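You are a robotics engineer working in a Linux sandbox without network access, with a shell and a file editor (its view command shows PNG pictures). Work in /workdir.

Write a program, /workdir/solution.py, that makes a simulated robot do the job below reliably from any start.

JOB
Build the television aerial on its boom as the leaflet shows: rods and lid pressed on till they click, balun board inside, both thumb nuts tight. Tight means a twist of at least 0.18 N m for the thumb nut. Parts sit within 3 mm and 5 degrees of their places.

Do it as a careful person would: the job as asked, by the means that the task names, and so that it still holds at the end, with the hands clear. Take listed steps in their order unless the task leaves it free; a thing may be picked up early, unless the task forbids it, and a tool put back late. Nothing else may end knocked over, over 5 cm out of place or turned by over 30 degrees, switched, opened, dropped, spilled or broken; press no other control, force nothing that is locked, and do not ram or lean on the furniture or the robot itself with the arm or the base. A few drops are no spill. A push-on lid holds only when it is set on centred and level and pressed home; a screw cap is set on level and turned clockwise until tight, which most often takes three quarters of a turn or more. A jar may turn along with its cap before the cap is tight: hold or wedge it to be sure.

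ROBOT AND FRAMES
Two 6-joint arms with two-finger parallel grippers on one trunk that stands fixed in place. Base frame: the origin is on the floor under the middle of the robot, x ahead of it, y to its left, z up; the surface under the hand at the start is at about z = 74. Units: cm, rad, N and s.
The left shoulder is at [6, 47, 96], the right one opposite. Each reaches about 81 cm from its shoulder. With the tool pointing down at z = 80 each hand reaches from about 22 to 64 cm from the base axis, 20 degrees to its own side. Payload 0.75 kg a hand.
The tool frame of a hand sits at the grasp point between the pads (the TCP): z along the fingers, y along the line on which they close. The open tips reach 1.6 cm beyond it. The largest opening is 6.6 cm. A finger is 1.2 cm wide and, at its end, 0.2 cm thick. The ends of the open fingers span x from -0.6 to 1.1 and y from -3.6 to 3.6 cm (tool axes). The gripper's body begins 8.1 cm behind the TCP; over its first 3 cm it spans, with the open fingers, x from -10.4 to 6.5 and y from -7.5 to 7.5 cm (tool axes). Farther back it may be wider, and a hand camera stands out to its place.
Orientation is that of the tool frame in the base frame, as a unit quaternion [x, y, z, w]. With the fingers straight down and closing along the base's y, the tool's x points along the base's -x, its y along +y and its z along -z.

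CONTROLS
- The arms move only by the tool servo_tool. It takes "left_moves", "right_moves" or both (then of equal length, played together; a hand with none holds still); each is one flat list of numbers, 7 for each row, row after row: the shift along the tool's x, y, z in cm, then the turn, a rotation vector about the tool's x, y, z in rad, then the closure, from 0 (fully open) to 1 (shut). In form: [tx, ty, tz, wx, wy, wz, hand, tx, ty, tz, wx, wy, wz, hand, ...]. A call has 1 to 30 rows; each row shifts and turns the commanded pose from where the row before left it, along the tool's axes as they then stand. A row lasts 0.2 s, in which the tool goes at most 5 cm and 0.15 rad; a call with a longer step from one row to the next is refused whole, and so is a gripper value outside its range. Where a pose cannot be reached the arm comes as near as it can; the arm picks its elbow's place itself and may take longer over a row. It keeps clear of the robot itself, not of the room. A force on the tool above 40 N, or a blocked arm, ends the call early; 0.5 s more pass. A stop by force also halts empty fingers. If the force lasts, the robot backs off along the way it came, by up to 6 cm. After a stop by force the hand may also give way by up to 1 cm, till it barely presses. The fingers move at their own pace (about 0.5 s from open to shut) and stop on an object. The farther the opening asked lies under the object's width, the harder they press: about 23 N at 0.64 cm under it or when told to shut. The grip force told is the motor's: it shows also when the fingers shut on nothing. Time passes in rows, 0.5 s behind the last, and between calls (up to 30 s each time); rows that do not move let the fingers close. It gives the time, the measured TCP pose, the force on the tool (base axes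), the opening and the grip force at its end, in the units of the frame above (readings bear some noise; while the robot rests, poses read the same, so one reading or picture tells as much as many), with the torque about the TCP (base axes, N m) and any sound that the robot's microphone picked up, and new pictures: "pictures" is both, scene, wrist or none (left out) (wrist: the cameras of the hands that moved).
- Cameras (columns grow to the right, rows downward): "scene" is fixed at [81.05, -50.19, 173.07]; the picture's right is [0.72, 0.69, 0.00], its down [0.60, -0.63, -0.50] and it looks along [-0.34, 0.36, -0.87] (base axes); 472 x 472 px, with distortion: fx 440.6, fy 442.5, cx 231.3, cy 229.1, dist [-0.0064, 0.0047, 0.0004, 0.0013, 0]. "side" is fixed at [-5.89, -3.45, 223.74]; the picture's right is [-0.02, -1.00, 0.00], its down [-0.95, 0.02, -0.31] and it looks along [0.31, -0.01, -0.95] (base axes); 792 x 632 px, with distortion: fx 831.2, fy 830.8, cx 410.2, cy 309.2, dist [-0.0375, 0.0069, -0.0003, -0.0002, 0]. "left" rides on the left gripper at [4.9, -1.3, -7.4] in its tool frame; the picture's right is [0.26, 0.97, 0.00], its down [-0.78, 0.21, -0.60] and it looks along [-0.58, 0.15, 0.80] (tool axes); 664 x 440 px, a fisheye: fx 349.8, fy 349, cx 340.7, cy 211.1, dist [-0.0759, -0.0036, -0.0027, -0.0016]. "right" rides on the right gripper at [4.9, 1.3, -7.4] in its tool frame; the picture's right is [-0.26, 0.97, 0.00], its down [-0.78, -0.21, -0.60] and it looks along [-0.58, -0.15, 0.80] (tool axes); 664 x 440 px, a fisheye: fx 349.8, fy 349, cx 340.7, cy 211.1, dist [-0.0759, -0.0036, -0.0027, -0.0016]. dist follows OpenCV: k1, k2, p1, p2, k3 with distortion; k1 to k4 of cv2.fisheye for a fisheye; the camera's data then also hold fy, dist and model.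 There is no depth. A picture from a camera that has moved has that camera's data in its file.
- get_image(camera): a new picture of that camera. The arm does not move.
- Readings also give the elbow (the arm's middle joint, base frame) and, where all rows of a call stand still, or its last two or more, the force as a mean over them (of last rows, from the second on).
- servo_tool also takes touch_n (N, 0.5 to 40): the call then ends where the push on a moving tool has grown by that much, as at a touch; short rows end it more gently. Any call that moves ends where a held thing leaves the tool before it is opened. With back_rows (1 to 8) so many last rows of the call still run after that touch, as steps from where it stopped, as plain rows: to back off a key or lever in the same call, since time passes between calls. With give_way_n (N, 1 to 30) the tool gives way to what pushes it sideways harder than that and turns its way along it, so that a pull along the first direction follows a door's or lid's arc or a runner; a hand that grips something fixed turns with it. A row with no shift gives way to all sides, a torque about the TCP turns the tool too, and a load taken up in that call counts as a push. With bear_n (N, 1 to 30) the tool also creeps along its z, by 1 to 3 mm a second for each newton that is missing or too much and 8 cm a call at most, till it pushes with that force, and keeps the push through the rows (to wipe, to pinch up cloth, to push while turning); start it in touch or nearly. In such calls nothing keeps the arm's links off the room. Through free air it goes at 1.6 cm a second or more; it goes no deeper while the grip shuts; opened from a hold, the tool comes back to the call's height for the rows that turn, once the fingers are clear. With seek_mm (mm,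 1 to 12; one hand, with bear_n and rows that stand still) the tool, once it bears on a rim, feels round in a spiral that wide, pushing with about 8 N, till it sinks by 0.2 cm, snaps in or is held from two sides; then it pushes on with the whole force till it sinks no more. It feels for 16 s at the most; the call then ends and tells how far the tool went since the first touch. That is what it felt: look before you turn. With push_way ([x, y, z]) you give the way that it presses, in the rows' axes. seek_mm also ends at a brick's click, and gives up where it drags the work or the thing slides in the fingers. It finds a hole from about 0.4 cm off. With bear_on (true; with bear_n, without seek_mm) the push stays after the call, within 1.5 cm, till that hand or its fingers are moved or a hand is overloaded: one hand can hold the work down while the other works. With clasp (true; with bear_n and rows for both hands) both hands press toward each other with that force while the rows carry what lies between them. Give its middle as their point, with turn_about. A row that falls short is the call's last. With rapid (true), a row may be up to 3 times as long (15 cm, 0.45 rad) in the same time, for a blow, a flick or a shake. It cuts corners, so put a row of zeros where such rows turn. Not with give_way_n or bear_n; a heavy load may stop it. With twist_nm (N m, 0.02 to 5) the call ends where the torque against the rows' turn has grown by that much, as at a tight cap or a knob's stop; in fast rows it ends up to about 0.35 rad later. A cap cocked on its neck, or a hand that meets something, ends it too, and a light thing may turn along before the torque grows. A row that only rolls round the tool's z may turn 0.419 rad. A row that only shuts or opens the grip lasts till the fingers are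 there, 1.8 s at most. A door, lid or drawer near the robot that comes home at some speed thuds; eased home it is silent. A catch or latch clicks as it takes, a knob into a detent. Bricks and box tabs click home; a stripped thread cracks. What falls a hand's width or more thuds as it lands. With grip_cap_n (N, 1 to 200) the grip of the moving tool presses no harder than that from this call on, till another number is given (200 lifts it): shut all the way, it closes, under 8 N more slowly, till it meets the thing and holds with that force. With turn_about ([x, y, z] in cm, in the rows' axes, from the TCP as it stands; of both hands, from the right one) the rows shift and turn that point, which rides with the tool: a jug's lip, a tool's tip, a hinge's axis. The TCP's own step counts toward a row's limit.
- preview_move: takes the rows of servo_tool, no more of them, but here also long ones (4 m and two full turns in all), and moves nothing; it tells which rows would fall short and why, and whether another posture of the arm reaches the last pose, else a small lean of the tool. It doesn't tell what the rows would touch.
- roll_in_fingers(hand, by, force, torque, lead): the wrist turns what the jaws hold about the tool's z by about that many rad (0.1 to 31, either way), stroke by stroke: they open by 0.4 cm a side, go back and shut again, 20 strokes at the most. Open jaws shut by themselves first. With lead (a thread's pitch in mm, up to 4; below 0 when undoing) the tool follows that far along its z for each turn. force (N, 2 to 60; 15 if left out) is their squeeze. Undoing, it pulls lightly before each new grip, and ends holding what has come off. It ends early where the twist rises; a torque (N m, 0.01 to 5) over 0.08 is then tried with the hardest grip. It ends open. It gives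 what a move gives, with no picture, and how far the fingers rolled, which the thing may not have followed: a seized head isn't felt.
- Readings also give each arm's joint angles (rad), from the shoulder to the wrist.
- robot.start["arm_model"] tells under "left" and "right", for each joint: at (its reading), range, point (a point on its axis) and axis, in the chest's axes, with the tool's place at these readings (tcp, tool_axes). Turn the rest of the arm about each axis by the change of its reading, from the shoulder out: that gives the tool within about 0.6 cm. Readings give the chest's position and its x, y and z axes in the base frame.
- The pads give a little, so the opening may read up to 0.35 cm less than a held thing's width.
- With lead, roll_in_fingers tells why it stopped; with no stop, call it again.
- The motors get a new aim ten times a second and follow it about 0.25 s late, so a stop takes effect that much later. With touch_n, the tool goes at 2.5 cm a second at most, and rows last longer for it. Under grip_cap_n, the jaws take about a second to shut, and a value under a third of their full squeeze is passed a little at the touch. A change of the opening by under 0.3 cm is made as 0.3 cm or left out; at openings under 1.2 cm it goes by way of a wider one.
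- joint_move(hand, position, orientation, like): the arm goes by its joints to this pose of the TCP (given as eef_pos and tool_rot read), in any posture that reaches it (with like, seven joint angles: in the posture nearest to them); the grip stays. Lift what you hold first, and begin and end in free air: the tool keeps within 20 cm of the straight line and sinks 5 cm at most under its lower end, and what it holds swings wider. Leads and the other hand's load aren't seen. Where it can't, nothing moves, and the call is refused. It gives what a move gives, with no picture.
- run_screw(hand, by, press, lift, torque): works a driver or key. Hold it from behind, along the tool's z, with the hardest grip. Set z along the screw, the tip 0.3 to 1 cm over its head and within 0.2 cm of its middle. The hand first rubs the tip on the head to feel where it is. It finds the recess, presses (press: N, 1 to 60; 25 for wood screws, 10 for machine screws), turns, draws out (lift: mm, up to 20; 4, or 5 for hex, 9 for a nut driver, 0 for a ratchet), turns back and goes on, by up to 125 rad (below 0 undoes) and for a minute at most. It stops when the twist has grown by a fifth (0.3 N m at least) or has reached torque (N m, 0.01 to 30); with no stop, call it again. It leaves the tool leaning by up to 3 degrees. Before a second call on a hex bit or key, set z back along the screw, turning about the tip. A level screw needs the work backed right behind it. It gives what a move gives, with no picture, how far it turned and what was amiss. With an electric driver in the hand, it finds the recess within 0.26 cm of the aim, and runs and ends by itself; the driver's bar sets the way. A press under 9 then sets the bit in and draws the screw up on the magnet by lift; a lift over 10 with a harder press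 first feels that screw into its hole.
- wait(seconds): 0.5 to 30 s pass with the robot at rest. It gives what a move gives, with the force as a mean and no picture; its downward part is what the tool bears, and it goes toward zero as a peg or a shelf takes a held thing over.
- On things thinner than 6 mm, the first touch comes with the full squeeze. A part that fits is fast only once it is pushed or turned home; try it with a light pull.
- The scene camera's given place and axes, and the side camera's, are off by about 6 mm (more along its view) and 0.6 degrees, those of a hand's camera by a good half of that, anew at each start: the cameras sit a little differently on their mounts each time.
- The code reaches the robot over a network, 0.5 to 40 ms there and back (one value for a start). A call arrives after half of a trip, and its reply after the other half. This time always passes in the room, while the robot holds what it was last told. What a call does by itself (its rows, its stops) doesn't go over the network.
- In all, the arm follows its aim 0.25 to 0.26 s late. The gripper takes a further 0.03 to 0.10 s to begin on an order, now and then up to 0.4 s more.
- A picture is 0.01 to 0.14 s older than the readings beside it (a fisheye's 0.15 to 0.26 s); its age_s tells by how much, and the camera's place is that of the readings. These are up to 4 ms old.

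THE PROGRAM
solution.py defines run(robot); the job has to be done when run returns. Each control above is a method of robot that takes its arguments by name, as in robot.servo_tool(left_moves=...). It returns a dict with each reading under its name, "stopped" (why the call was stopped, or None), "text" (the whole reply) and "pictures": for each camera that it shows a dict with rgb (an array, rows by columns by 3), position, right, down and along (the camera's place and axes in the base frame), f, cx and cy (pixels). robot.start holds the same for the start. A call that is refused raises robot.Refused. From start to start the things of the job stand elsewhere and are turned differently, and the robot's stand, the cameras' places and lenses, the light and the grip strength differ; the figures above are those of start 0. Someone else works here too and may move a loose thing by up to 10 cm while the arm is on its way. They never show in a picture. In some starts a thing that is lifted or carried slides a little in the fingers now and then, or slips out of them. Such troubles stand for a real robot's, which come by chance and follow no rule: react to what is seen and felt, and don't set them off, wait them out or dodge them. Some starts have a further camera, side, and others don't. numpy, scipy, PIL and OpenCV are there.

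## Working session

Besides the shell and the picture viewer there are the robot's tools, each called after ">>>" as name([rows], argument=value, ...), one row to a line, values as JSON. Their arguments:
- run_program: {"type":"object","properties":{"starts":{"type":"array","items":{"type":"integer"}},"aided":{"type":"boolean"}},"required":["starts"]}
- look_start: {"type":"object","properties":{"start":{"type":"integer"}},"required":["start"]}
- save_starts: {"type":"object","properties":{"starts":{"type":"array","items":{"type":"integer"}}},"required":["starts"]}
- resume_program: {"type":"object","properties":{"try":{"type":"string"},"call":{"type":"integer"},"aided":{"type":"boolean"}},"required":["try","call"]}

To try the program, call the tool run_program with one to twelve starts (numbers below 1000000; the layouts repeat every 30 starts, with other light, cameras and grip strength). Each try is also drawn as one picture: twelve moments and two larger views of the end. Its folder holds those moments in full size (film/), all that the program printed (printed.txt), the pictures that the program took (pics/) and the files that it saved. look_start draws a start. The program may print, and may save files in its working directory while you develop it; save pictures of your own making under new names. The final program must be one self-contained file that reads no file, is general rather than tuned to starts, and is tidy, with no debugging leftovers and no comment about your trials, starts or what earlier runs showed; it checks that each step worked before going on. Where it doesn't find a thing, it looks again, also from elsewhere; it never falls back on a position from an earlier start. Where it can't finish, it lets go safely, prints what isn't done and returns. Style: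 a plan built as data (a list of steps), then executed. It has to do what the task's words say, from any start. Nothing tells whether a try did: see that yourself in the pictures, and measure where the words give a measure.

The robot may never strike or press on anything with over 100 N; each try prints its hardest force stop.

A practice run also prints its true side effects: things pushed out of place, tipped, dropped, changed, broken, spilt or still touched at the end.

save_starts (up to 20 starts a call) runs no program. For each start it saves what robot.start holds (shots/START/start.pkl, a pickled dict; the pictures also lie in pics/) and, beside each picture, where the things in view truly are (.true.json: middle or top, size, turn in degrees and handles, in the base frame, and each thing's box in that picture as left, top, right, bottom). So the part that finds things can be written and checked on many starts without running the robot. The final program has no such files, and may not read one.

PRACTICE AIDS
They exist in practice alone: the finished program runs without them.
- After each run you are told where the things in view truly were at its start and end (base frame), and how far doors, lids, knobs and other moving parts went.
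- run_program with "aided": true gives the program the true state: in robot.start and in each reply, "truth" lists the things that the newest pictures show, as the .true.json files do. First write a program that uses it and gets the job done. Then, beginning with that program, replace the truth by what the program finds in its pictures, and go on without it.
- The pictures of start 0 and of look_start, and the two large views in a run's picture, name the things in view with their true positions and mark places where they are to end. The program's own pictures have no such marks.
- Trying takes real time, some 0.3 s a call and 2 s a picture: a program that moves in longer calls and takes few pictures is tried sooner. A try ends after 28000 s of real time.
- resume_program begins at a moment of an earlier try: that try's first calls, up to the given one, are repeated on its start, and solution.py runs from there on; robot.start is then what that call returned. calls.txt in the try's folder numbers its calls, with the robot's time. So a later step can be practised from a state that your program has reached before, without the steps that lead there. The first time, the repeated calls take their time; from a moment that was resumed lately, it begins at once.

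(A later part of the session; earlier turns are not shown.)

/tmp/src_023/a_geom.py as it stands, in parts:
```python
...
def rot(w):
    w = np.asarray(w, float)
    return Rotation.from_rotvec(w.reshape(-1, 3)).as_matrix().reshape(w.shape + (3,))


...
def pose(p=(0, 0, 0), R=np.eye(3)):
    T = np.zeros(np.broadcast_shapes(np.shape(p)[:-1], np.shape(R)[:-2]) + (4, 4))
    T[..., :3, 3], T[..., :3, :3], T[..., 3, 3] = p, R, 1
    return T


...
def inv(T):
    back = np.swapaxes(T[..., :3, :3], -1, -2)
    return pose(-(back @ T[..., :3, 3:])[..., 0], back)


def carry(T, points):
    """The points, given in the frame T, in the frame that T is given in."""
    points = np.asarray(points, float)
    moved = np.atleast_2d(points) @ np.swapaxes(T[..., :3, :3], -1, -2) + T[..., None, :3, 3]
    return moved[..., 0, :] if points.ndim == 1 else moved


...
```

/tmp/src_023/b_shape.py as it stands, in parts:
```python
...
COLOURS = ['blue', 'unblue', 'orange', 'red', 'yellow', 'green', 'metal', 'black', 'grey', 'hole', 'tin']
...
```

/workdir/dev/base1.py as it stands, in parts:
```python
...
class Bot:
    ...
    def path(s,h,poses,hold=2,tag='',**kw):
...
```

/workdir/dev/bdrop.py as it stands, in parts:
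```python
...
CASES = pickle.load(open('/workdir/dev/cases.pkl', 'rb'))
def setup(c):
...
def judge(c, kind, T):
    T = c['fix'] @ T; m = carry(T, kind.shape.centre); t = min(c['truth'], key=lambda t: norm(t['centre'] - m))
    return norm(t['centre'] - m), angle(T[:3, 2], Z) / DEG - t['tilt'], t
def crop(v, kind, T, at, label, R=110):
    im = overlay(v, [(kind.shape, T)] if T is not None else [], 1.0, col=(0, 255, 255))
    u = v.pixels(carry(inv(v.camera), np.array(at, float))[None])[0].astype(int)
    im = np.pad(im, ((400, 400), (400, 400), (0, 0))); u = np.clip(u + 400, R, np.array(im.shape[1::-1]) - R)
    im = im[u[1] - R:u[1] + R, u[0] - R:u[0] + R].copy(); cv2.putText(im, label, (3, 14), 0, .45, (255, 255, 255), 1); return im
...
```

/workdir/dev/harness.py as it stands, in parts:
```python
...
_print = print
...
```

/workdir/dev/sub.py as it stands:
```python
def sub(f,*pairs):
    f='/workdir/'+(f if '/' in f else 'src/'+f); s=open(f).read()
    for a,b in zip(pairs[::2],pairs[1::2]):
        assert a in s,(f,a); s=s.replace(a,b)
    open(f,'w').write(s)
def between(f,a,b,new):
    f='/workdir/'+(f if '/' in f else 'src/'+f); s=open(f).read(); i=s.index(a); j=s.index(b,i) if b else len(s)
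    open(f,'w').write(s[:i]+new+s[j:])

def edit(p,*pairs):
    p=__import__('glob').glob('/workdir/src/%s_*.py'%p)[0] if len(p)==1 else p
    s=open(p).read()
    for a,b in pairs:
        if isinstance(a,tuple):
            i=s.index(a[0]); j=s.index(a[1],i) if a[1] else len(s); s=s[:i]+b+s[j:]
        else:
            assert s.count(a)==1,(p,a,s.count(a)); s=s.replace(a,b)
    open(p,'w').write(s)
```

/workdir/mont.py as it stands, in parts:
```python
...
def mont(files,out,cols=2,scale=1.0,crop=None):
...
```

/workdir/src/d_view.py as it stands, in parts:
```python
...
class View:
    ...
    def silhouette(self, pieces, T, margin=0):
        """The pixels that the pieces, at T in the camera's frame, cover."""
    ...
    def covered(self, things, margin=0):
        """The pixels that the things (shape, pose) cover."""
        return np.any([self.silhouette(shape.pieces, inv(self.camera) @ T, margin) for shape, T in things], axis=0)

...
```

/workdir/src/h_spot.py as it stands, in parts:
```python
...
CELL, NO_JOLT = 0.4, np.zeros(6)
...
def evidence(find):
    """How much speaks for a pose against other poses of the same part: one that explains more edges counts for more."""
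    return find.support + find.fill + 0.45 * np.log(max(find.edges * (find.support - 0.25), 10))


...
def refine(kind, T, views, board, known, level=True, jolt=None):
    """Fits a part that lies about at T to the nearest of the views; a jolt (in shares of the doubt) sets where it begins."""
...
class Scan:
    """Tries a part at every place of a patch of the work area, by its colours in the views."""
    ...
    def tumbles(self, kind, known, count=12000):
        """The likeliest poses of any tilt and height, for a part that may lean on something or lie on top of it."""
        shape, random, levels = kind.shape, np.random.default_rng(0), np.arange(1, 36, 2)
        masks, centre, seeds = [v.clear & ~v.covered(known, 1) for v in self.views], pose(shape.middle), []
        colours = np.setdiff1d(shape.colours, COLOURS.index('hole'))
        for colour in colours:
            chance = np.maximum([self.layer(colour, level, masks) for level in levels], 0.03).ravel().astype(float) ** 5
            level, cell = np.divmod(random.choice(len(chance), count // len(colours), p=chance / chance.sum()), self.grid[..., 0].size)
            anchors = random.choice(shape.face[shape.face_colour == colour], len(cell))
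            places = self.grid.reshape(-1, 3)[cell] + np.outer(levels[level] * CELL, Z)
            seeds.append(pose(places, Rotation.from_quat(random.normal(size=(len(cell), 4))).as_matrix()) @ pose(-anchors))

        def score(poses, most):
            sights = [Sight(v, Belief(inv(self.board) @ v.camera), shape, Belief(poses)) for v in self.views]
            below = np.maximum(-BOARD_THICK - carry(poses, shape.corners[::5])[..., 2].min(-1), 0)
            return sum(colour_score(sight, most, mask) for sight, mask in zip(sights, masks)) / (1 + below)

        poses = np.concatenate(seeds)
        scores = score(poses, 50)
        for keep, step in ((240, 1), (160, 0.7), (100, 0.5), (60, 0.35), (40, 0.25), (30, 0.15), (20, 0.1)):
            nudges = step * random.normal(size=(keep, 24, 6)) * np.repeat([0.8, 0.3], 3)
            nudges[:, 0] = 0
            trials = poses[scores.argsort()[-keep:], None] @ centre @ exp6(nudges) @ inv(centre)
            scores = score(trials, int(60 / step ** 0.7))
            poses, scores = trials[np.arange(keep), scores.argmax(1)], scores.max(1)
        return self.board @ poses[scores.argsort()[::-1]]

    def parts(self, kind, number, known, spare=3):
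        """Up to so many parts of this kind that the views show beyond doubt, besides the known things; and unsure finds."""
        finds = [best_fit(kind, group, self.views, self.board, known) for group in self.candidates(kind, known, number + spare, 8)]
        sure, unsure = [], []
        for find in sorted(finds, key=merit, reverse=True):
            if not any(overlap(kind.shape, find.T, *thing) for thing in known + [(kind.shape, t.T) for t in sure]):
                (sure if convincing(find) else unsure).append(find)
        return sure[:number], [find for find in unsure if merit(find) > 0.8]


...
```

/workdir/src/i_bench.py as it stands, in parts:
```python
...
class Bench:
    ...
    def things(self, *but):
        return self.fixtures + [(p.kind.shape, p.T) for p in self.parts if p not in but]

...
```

View /workdir/pics/m.png

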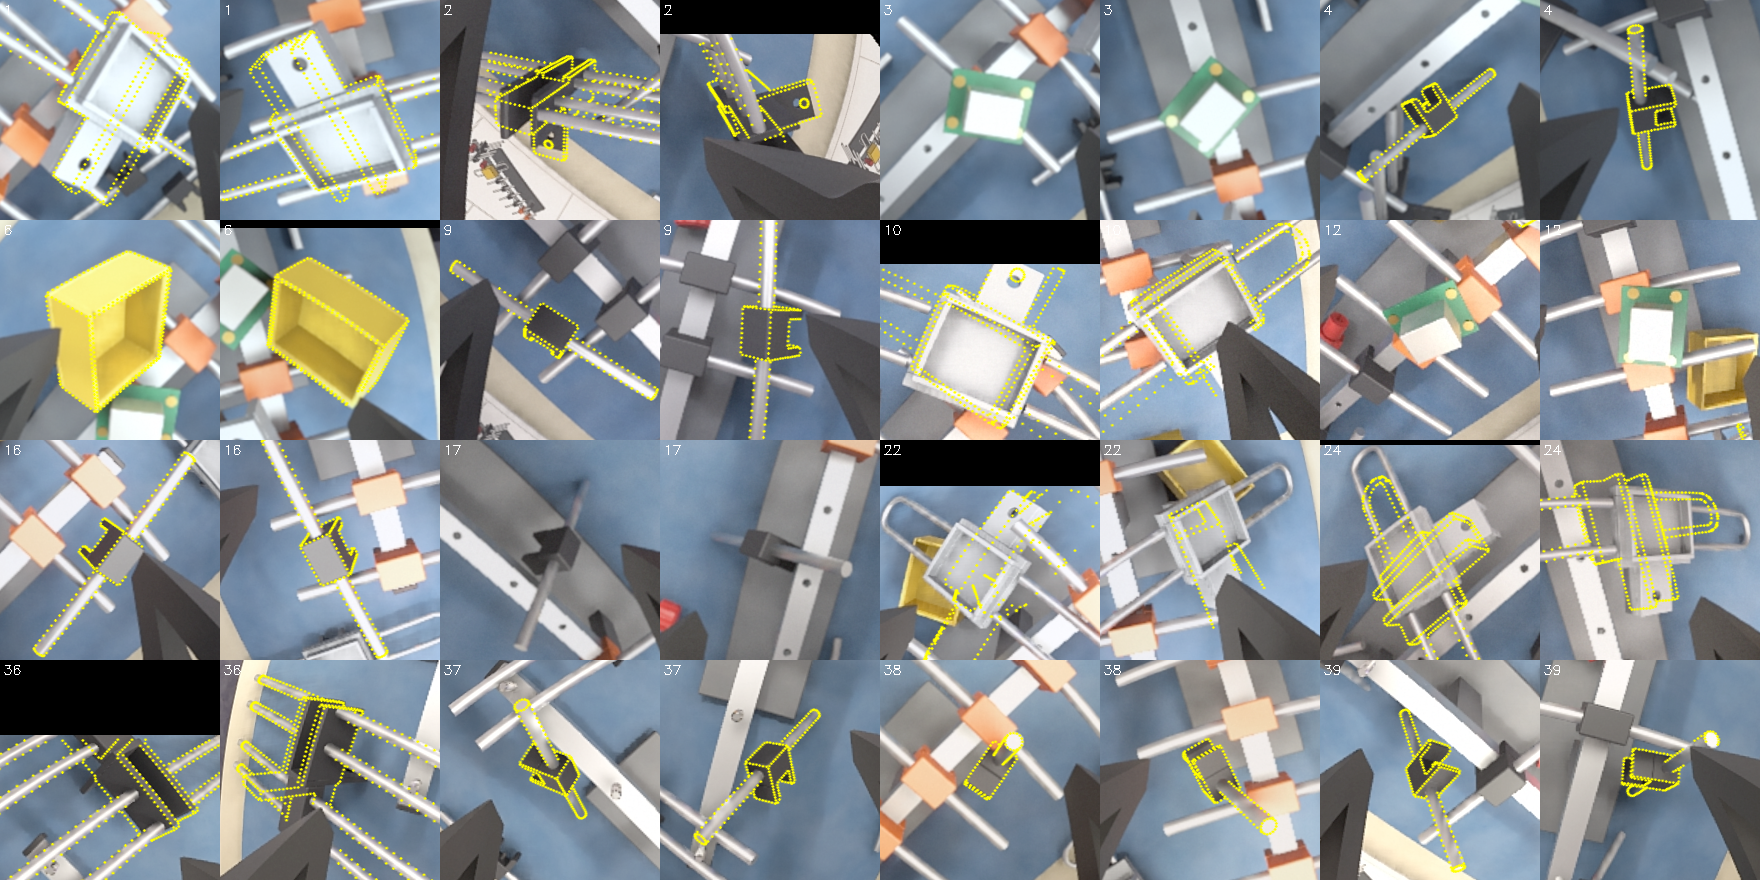

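```bash
cd /workdir && cat src/b_shape.py | sed -n 1,125p; sed -n 1,148p src/d_view.py
```

```text
# -------------------------------------------------------------------- shapes

COLOURS = ['blue', 'unblue', 'orange', 'red', 'yellow', 'green', 'metal', 'black', 'grey', 'hole', 'tin']
Piece = namedtuple('Piece', 'corners colour step hole')


def solid(corners, colour, step=0.25, hole=False):
    return Piece(np.array(corners, float), colour, step, hole)


def box(x, y, z, colour, step=0.25):
    """Each side is a pair of limits, or a length centred on zero."""
    sides = [s if np.ndim(s) else (-s / 2, s / 2) for s in (x, y, z)]
    return solid(list(itertools.product(*sides)), colour, step)


def cylinder(a, b, radius, colour, step=0.4, sides=16, hole=False):
    axis = unit(np.subtract(b, a))
    T = frame(a, X if abs(axis[0]) < 0.9 else Y, axis)
    t = np.arange(sides) * 2 * np.pi / sides
    ring = radius * (np.outer(np.cos(t), T[:3, 0]) + np.outer(np.sin(t), T[:3, 1]))
    return solid(np.vstack([ring + a, ring + b]), colour, step, hole)


def bore(centre, radius, out=Z):
    """The mouth of a round hole, drawn as a dark disc on its face."""
    return cylinder(np.add(centre, -0.05 * out), np.add(centre, 0.01 * out), radius, 'hole', hole=True)


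class Solid:
    """A union of convex pieces."""

    def __init__(self, pieces):
        self.pieces, self.hulls = pieces, [ConvexHull(piece.corners) for piece in pieces]
        planes = [h.equations[np.unique(h.equations.round(3) + 0.0, axis=0, return_index=True)[1]] for h in self.hulls]
        self.planes, self.first = np.vstack(planes), np.cumsum([0] + [len(p) for p in planes[:-1]])
        self.corners = np.vstack([p.corners for p in pieces])
        self.low, self.high = self.corners.min(0), self.corners.max(0)
        self.centre = (self.low + self.high) / 2
        self.radius = norm(self.corners - self.centre).max()

    def cloud(self):
        """The corners, and points along the edges between them."""
        ends = np.vstack([p.corners[np.roll(h.simplices, k, 1)[:, :2]] for p, h in zip(self.pieces, self.hulls) for k in range(3)])
        points = np.vstack([self.corners, np.linspace(ends[:, 0], ends[:, 1], 9).reshape(-1, 3)])
        return points[np.unique((points / 1.2).round(), axis=0, return_index=True)[1]]

    def depths(self, points):
        """How far each point lies outside each piece (negative inside)."""
        return np.maximum.reduceat(points @ self.planes[:, :3].T + self.planes[:, 3], self.first, axis=1)

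    def clearance(self, points, most=1.5):
        near = points[(np.abs(points - self.centre) < self.high - self.centre + most).all(1)]
        return self.depths(near).min(initial=most)

    def hides(self, eye, points, grow=0.0):
        """Which of the lines from the eye to the points pass through the solid."""
        start = self.planes[:, :3] @ eye + self.planes[:, 3] - grow
        slope = (points - eye) @ self.planes[:, :3].T
        slope[np.abs(slope) < 1e-9] = 1e-9
        t = -start / slope
        enter = np.maximum.reduceat(np.where(slope < 0, t, 0.0), self.first, axis=1)
        leave = np.minimum.reduceat(np.where(slope > 0, t, 1.0), self.first, axis=1)
        return (np.maximum(enter, 0) < np.minimum(leave, 1)).any(1)


class Shape(Solid):
    """A solid with coloured points sampled on its edges and faces."""

    def __init__(self, pieces):
        super().__init__(pieces)
        edges, faces = [], []
        for k, (hull, piece) in enumerate(zip(self.hulls, pieces)):
            edges += self.edge_samples(hull, piece, k)
            faces += self.face_samples(hull, piece, k)
        self.colours = np.array([COLOURS.index(p.colour) for p in pieces])
        edges, faces = np.array(edges), np.array(faces)
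        p, n1, n2, own = edges[:, :3], edges[:, 6:9], edges[:, 9:12], edges[:, 12].astype(int)
        disc = np.array([piece.hole for piece in pieces])[own]
        seam = (self.depths(p + 0.04 * n1 - 0.02 * n2).min(1) < 0) | (self.depths(p + 0.04 * n2 - 0.02 * n1).min(1) < 0)
        edges = edges[np.where(disc, self.depths(p).min(1) > -0.01, ~seam)]
        faces = faces[self.depths(faces[:, :3] + 0.03 * faces[:, 3:6]).min(1) > 0]
        self.edge, self.tangent, self.side1, self.side2 = np.split(edges[:, :12], 4, axis=1)
        self.edge_colour = self.colours[edges[:, 12].astype(int)]
        self.spacing = edges[:, 13]
        self.sharp = (self.side1 * self.side2).sum(1) < 0.5
        self.face, self.normal = faces[:, :3], faces[:, 3:6]
        self.face_colour, self.area = self.colours[faces[:, 6].astype(int)], faces[:, 7]
        self.middle = self.area @ self.face / self.area.sum()
        points = np.vstack([self.corners, self.edge, self.face])
        self.cloud = points[np.unique((points / 0.4).round(), axis=0, return_index=True)[1]]

    @staticmethod
    def edge_samples(hull, piece, k):
        rows = []
        for f, (corners, neighbours) in enumerate(zip(hull.simplices, hull.neighbors)):
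            for i, g in enumerate(neighbours):
                n1, n2 = hull.equations[[f, g], :3]
                if g > f and n1 @ n2 < 0.9999:
                    a, b = piece.corners[np.delete(corners, i)]
                    n = max(1, round(norm(b - a) / piece.step))
                    rows += [np.r_[a + (b - a) * (j + 0.5) / n, unit(b - a), n1, n2, k, norm(b - a) / n]
                             for j in range(n)]
        return rows

    @staticmethod
    def face_samples(hull, piece, k):
        a, b, c = piece.corners[hull.simplices].transpose(1, 0, 2)
        area = np.cumsum(np.linalg.norm(np.cross(b - a, c - a), axis=1) / 2)
        i = np.arange(max(2, int(area[-1] / (1.5 * piece.step) ** 2))) + 0.5
        t = np.searchsorted(area, i / len(i) * area[-1])
        u, v = np.sqrt(i * 0.7549 % 1)[:, None], (i * 0.5698 % 1)[:, None]
        p = a[t] + u * (b[t] - a[t]) + u * v * (c[t] - b[t])
        return list(np.column_stack([p, hull.equations[t, :3], np.tile([k, area[-1] / len(t)], (len(t), 1))]))

    def outline(self, eye):
        """The edge points in sight from the eye, and which of them lie on a piece's rim."""
        look = eye - self.edge
        f1, f2 = (look * self.side1).sum(1) > 0, (look * self.side2).sum(1) > 0
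        index = np.flatnonzero((f1 != f2) | (f1 & f2 & self.sharp))
        index = index[~self.hides(eye, self.edge[index] + 0.03 * unit(look[index]), -0.004)]
        return index, (f1 != f2)[index]


# ------------------------------------------------------------------ pictures


def sample(image, uv):
    """The image's values at these (fractional) pixels."""
    flat = np.asarray(uv, np.float32).reshape(-1, 2)
    padded = np.zeros((-(-max(len(flat), 1) // 256) * 256, 2), np.float32)
    padded[:len(flat)] = flat
    values = cv2.remap(image, padded.reshape(-1, 256, 2), None, cv2.INTER_LINEAR, borderMode=cv2.BORDER_REPLICATE)
    return values.reshape(len(padded), -1)[:len(flat)].reshape(np.shape(uv)[:-1] + image.shape[2:])


def camera_pose(picture):
    return frame(picture['position'], picture['down'], picture['along'])


def colour_maps(rgb):
    """How well each pixel suits each of the colours, from 0 to 1: for sure, and if it is washed out or tinted."""
    hsv = cv2.cvtColor(cv2.GaussianBlur(rgb, (0, 0), 0.7).astype(np.float32) / 255, cv2.COLOR_RGB2HSV)
    h, s, v = hsv.transpose(2, 0, 1)

    def hue(middle, full, none):
        return ramp(np.abs((h - middle + 180) % 360 - 180), none, full)

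    blue = hue(213, 15, 30) * ramp(s, 0.13, 0.26)
    table = hue(40, 12, 22) * ramp(s, 0.06, 0.14) * ramp(s, 0.55, 0.45)
    dull = ramp(s, 0.32, 0.2) * (1 - blue)
    white = ramp(v, 0.72, 0.85) * dull * (1 - table * ramp(v, 0.97, 0.9))
    plain = np.maximum(dull * (1 - table), white)
    golden = ramp(h - 16 * ramp(v, 0.35, 0.9) - 7 * ramp(s, 0.6, 0.3), 21, 27)
    green = hue(145, 25, 45) * ramp(s, 0.1, 0.25)
    yellow = hue(50, 25, 40) * golden * ramp(s + 0.25 * ramp(h, 50, 58) * ramp(v, 0.7, 0.85), 0.42, 0.54)
    none = 0 * h
    maps = dict(blue=(blue, none), unblue=(1 - blue, none), hole=(ramp(v, 0.8, 0.5), none),
                orange=(hue(26, 15, 20) * (1 - golden) * ramp(s + 0.2 * ramp(v, 0.9, 1), 0.38, 0.52),
                        hue(32, 16, 24) * ramp(s, 0.1, 0.18) * ramp(v, 0.7, 0.85)),
                red=(hue(0, 7, 12) * ramp(s + 0.15 * ramp(v, 0.7, 0.95), 0.35, 0.55), none),
                yellow=(yellow, np.maximum(hue(70, 26, 36) * ramp(v, 0.5, 0.65), white)),
                green=(green, none),
                metal=(plain * ramp(v, 0.1, 0.25), dull * ramp(v, 0.1, 0.25)), grey=(plain, dull),
                black=(ramp(v, 0.5, 0.3) * np.maximum(ramp(s, 0.4, 0.25), ramp(v, 0.12, 0.06)), 0.6 * dull * ramp(v, 0.78, 0.62)),
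                tin=(np.maximum(np.maximum(plain, 0.7 * green), 0.5 - 0.3 * blue), dull))
    return np.array([maps[name] for name in COLOURS], np.float16).swapaxes(0, 1)


class View:
    """A picture with its lens, its camera's pose, its usable pixels and how well each pixel suits each colour."""

    def __init__(self, picture):
        self.camera = camera_pose(picture)
        self.focal = np.array([picture['f'], picture.get('fy', picture['f'])], float)
        self.centre = np.array([picture['cx'], picture['cy']], float)
        self.dist = np.array(picture.get('dist', np.zeros(5)), float)
        self.fisheye = picture.get('model') == 'fisheye'
        self.rgb = np.asarray(picture['rgb'])
        tone = cv2.GaussianBlur(np.log(self.rgb.astype(np.float32) + 25), (0, 0), 0.6)
        self.tone = 2.0 * tone - 1.2 * tone.mean(2, keepdims=True)
        self.suits = colour_maps(self.rgb)[0].copy()
        self.clear = np.zeros(self.rgb.shape[:2], bool)
        self.clear[4:-4, 4:-4] = True
        if self.fisheye:
            v, u = np.indices(self.clear.shape)
            self.clear &= np.hypot(u - self.centre[0], v - self.centre[1]) < 0.92 * self.focal[0]

    def pixels(self, p):
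        """Where points given in the camera's frame fall."""
        k, r = self.dist, np.hypot(p[..., 0], p[..., 1]) + 1e-9
        if self.fisheye:
            t = np.minimum(np.arctan2(r, p[..., 2]), 1.4)
            bent = t * (1 + np.polyval(np.r_[k[::-1], 0], t * t))
        else:
            t = np.minimum(r / np.maximum(p[..., 2], 1e-3), 1.5)
            bent = t * (1 + k[0] * t ** 2 + k[1] * t ** 4)
        return p[..., :2] * (bent / r)[..., None] * self.focal + self.centre

    def pixel_jacobian(self, p):
        here = self.pixels(p)
        return np.stack([(self.pixels(p + 1e-3 * axis) - here) / 1e-3 for axis in np.eye(3)], axis=-1)

    def rays(self, uv):
        K = np.array([[self.focal[0], 0, self.centre[0]], [0, self.focal[1], self.centre[1]], [0, 0, 1]])
        undistort = cv2.fisheye.undistortPoints if self.fisheye else cv2.undistortPoints
        flat = undistort(np.asarray(uv, float).reshape(-1, 1, 2), K, self.dist)[:, 0]
        return unit(np.column_stack([flat, np.ones(len(flat))]))

    def index(self, uv):
        h, w = self.clear.shape
        return np.clip(uv[..., 1] + 0.5, 0, h - 1).astype(int), np.clip(uv[..., 0] + 0.5, 0, w - 1).astype(int)

    def usable(self, uv):
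        return self.clear[self.index(uv)]

    def silhouette(self, pieces, T, margin=0):
        """The pixels that the pieces, at T in the camera's frame, cover."""
        mask = np.zeros(self.clear.shape, np.uint8)
        for piece in pieces:
            a, b = piece.corners[np.array(np.triu_indices(len(piece.corners), 1))]
            steps = int(np.clip(norm(a - b).max() / 1.5, 1, 30)) if len(piece.corners) < 20 else 0
            p = carry(T, np.linspace(a, b, steps + 1).reshape(-1, 3) if steps else piece.corners)
            p = p[p[:, 2] > 0.25 * norm(p)]
            if len(p) > 2:
                cv2.fillConvexPoly(mask, cv2.convexHull(self.pixels(p).round().astype(np.int32)), 1)
        return cv2.dilate(mask, np.ones((2 * margin + 1,) * 2, np.uint8)) > 0

    def covered(self, things, margin=0):
        """The pixels that the things (shape, pose) cover."""
        return np.any([self.silhouette(shape.pieces, inv(self.camera) @ T, margin) for shape, T in things], axis=0)

    def contrast(self, tone, T, outline, within, step):
        """How much higher the tone is a step (pixels) inside an outline than outside it; T lies in the camera's frame."""
        uv = self.pixels(carry(T, outline))
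        inward = step * unit(self.pixels(carry(T, within)) - uv)
        return (np.clip(sample(tone, uv + inward) - sample(tone, uv - inward), -0.3, 1) * self.usable(uv)).mean(-1)

    def discount(self, board):
        """Washed-out and plain colours tell much on the blue board, but nothing where the table has them too."""
        (h, w), T = self.clear.shape, inv(board) @ self.camera
        rays = self.rays(np.stack(np.meshgrid(np.arange(0, w, 4), np.arange(0, h, 4)), -1)) @ T[:3, :3].T
        hit = T[:2, 3] - rays[:, :2] * T[2, 3] / np.minimum(rays[:, 2:], -1e-3)
        off = cv2.resize((np.abs(hit) > BOARD_SIZE / 2).any(1).reshape(-(-h // 4), -1).astype(np.uint8), (w, h)) > 0
        sure, washed = colour_maps(self.rgb)
        self.suits = np.maximum(sure, washed * np.where(off, 0.5, 0.9).astype(np.float16))
        for name, wide in (('metal', 3.2), ('black', 3.2), ('grey', 3.2), ('tin', 4.0), ('green', 5.5)):
            suits, kernel = self.suits[COLOURS.index(name)], np.ones((int(wide * self.focal[0] / T[2, 3]) | 1,) * 2, np.uint8)
            suits -= suits * off * cv2.morphologyEx(cv2.blur(suits.astype(np.float32), (5, 5)), cv2.MORPH_OPEN, kernel) / 2

    def edges_across(self, uv, normal, reach, colour, rim, most=4):
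        """The likeliest edges on a short line across each point: their offsets and strengths."""
        steps = np.arange(-reach - 3, reach + 4)
        line = uv[:, None] + steps[:, None] * normal[:, None]
        side = 1.5 * (normal[:, ::-1] * [1, -1])[:, None]
        left, middle, right = (sample(self.tone, line + s * side) for s in (-1, 0, 1))
        tone = (left + middle + right) / 3
        across = np.linalg.norm(tone[:, 2:] - tone[:, :-2], axis=2)
        slant = np.linalg.norm(left - right, axis=2)[:, 1:-1]
        a, b, c = across[:, 1:-3], across[:, 2:-2], across[:, 3:-1]
        strength = ramp(b, 0.03, 0.25) ** 0.7 * ramp(slant[:, 2:-2] / (b + 1e-6), 1.2, 0.5) * ((b > a) & (b >= c))
        offset = steps[3:-3] + np.clip(0.5 * (a - c) / np.minimum(a - 2 * b + c, -1e-6), -0.5, 0.5)
        rows, columns = self.index(line)
        suits = self.suits[colour[:, None], rows, columns]
        inside, outside = suits[:, 1:-5], suits[:, 5:-1]
        vivid = np.isin(colour, [COLOURS.index(name) for name in ('orange', 'red', 'green')])[:, None]
        strength *= (0.15 + 0.85 * inside) * np.where(rim[:, None], 1 - (0.5 + 0.25 * vivid) * outside, 0.5)
        strength *= self.clear[rows, columns][:, 3:-3]
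        best = np.argsort(-strength, axis=1)[:, :most]
        return np.take_along_axis(offset, best, 1), np.take_along_axis(strength, best, 1)
```

```bash
cd /workdir && export OMP_NUM_THREADS=1 && python3 - <<'EOF'
import sys; sys.path.append('dev')
from sub import edit
edit('d', ("    def contrast(self, tone", '''    def explained(self, things):
        """The pixels that the things cover and that have their colours."""
        return np.any([self.silhouette([p for p in shape.pieces if p.colour == COLOURS[colour]], inv(self.camera) @ T, 2)
                       & (self.suits[colour] > 0.3) for shape, T in things for colour in set(shape.colours)], axis=0)

    def contrast(self, tone'''))
edit('h', ("        masks, centre, seeds = [v.clear & ~v.covered(known, 1) for v in self.views], pose(shape.middle), []",
 "        masks, centre, seeds = [v.clear & ~v.explained(known) for v in self.views], pose(shape.middle), []"),
 ("    def parts(self, kind", '''    def tumbled_fit(self, kind, known):
        """The best fit at any tilt and height: from the likeliest tumbles, then from turned and jolted copies of the best."""
        def attempt(T, jolt=None):
            for jolt in (jolt, NO_JOLT):
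                find = refine(kind, T, self.views, self.board, known, False, jolt)
                T = find.T
            return find

        heart, random = pose(kind.shape.middle * Z), np.random.default_rng(0)
        flips = heart @ pose(R=rot(np.pi * np.array([X, Y, Z, Y / 2, -Y / 2]))) @ inv(heart)
        best = max(map(attempt, self.tumbles(kind, known)[:12]), key=evidence)
        for _ in range(4):
            best = max([best] + [attempt(best.T @ flip, jolt) for flip in flips for jolt in (None, NO_JOLT)], key=evidence)
            for jolt in 1.3 * random.normal(size=(6, 6)):
                best = max(best, attempt(best.T, jolt), key=evidence)
        return best

    def parts(self, kind'''))
EOF
cat > /tmp/g.py <<'EOF'
__name__='x'; exec(open('/workdir/dev/bdrop.py').read())
ims=[]
for k in map(int,sys.argv[2:]):
    c=CASES[k]; bench,views,kind,patch=setup(c); known=bench.things(); scan=Scan(views,bench.board,patch)
    t0=time.time(); f=scan.tumbled_fit(kind,known); t1=time.time()-t0
    far,tilt,t=judge(c,kind,f.T)
    _print(k,kind.name,'%.1f s'%(t1),'far %.1f tilt %.0f'%(far,tilt),np.round(f[1:],2),'%.2f'%evidence(f),t['centre'],t['tilt'],flush=True)
    ims+=[crop(v,kind,f.T,carry(inv(c['fix']),np.array(t['centre'])),str(k)) for v in views]
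mont(ims,'/workdir/pics/%s.png'%sys.argv[1],8)
EOF
(python3 /tmp/g.py m 1 2 3 10 12 17 22 24 36 > /tmp/b0.txt & python3 /tmp/g.py m2 4 6 9 16 37 38 39 29 27 34 35 11 18 > /tmp/b1.txt; wait); cat /tmp/b0.txt /tmp/b1.txt
```

```text
1 dipole 12.7 s far 0.1 tilt -1 [  0.8  778.4    0.95] 4.47 [47.7, 23.5, 86.7] 26
2 reflector 8.3 s far 0.1 tilt 1 [  0.85 479.72   0.95] 4.35 [56.7, -6.2, 82.2] 161
3 balun board 5.0 s far 0.0 tilt 0 [  0.88 209.57   0.87] 3.94 [46.4, 14.1, 86.5] 0
10 dipole 10.4 s far 4.3 tilt 74 [  0.27 414.06   0.93] 2.24 [42.5, 17.5, 86.4] 8
12 balun board 3.7 s far 11.3 tilt 69 [ 0.61 99.28  0.63] 2.86 [45.1, 6.3, 86.5] 0
17 long rod 2.4 s far 15.8 tilt 2 [ 0.4  50.07  0.66] 2.09 [43.5, -3.9, 80.7] 57
22 dipole 10.7 s far 0.1 tilt 1 [  0.8  661.54   0.99] 4.44 [40.1, 10.5, 80.3] 32
24 dipole 11.9 s far 6.9 tilt 37 [  0.31 422.04   0.84] 2.62 [41.8, 5.9, 81.1] 35
36 reflector 8.1 s far 0.0 tilt -1 [  0.84 758.34   0.96] 4.54 [39.1, -25.3, 78.4] 93
4 long rod 4.7 s far 0.2 tilt 0 [  0.76 164.11   0.88] 3.63 [50.8, 1.4, 79.8] 68
6 lid 7.0 s far 0.1 tilt 1 [  0.75 323.02   0.99] 4.02 [42.3, 16.8, 86.9] 120
9 long rod 5.1 s far 0.2 tilt -1 [  0.85 215.36   0.99] 4.03 [50.1, -11.6, 84.8] 44
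16 long rod 5.3 s far 0.2 tilt -0 [  0.81 228.46   0.84] 3.84 [49.5, 15.9, 84.7] 9
37 long rod 4.4 s far 0.2 tilt -1 [  0.8  183.25   0.95] 3.83 [49.0, -18.0, 80.4] 70
38 long rod 3.9 s far 0.1 tilt 0 [  0.82 131.38   0.79] 3.55 [49.0, 21.3, 82.0] 106
39 long rod 3.9 s far 0.0 tilt 1 [  0.83 171.25   0.93] 3.82 [50.2, -6.5, 81.6] 89
29 long rod 4.2 s far 0.1 tilt 64 [  0.62 130.83   0.84] 3.20 [49.3, 21.0, 80.8] 59
27 reflector 7.0 s far 0.2 tilt -1 [  0.75 581.45   0.93] 4.24 [54.6, -33.7, 77.9] 129
34 dipole 8.7 s far 10.3 tilt -115 [ 0.67 68.26  0.95] 3.13 [62.5, 30.5, 76.2] 180
35 balun board 4.4 s far 0.3 tilt -2 [ 0.73 98.31  0.92] 3.38 [38.3, 2.3, 76.1] 111
11 lid 5.4 s far 2.2 tilt -61 [  0.63 123.82   0.75] 3.12 [41.3, 12.4, 77.0] 155
18 lid 4.7 s far 0.3 tilt -0 [  0.81 122.77   0.93] 3.64 [39.0, 5.4, 76.7] 170
```

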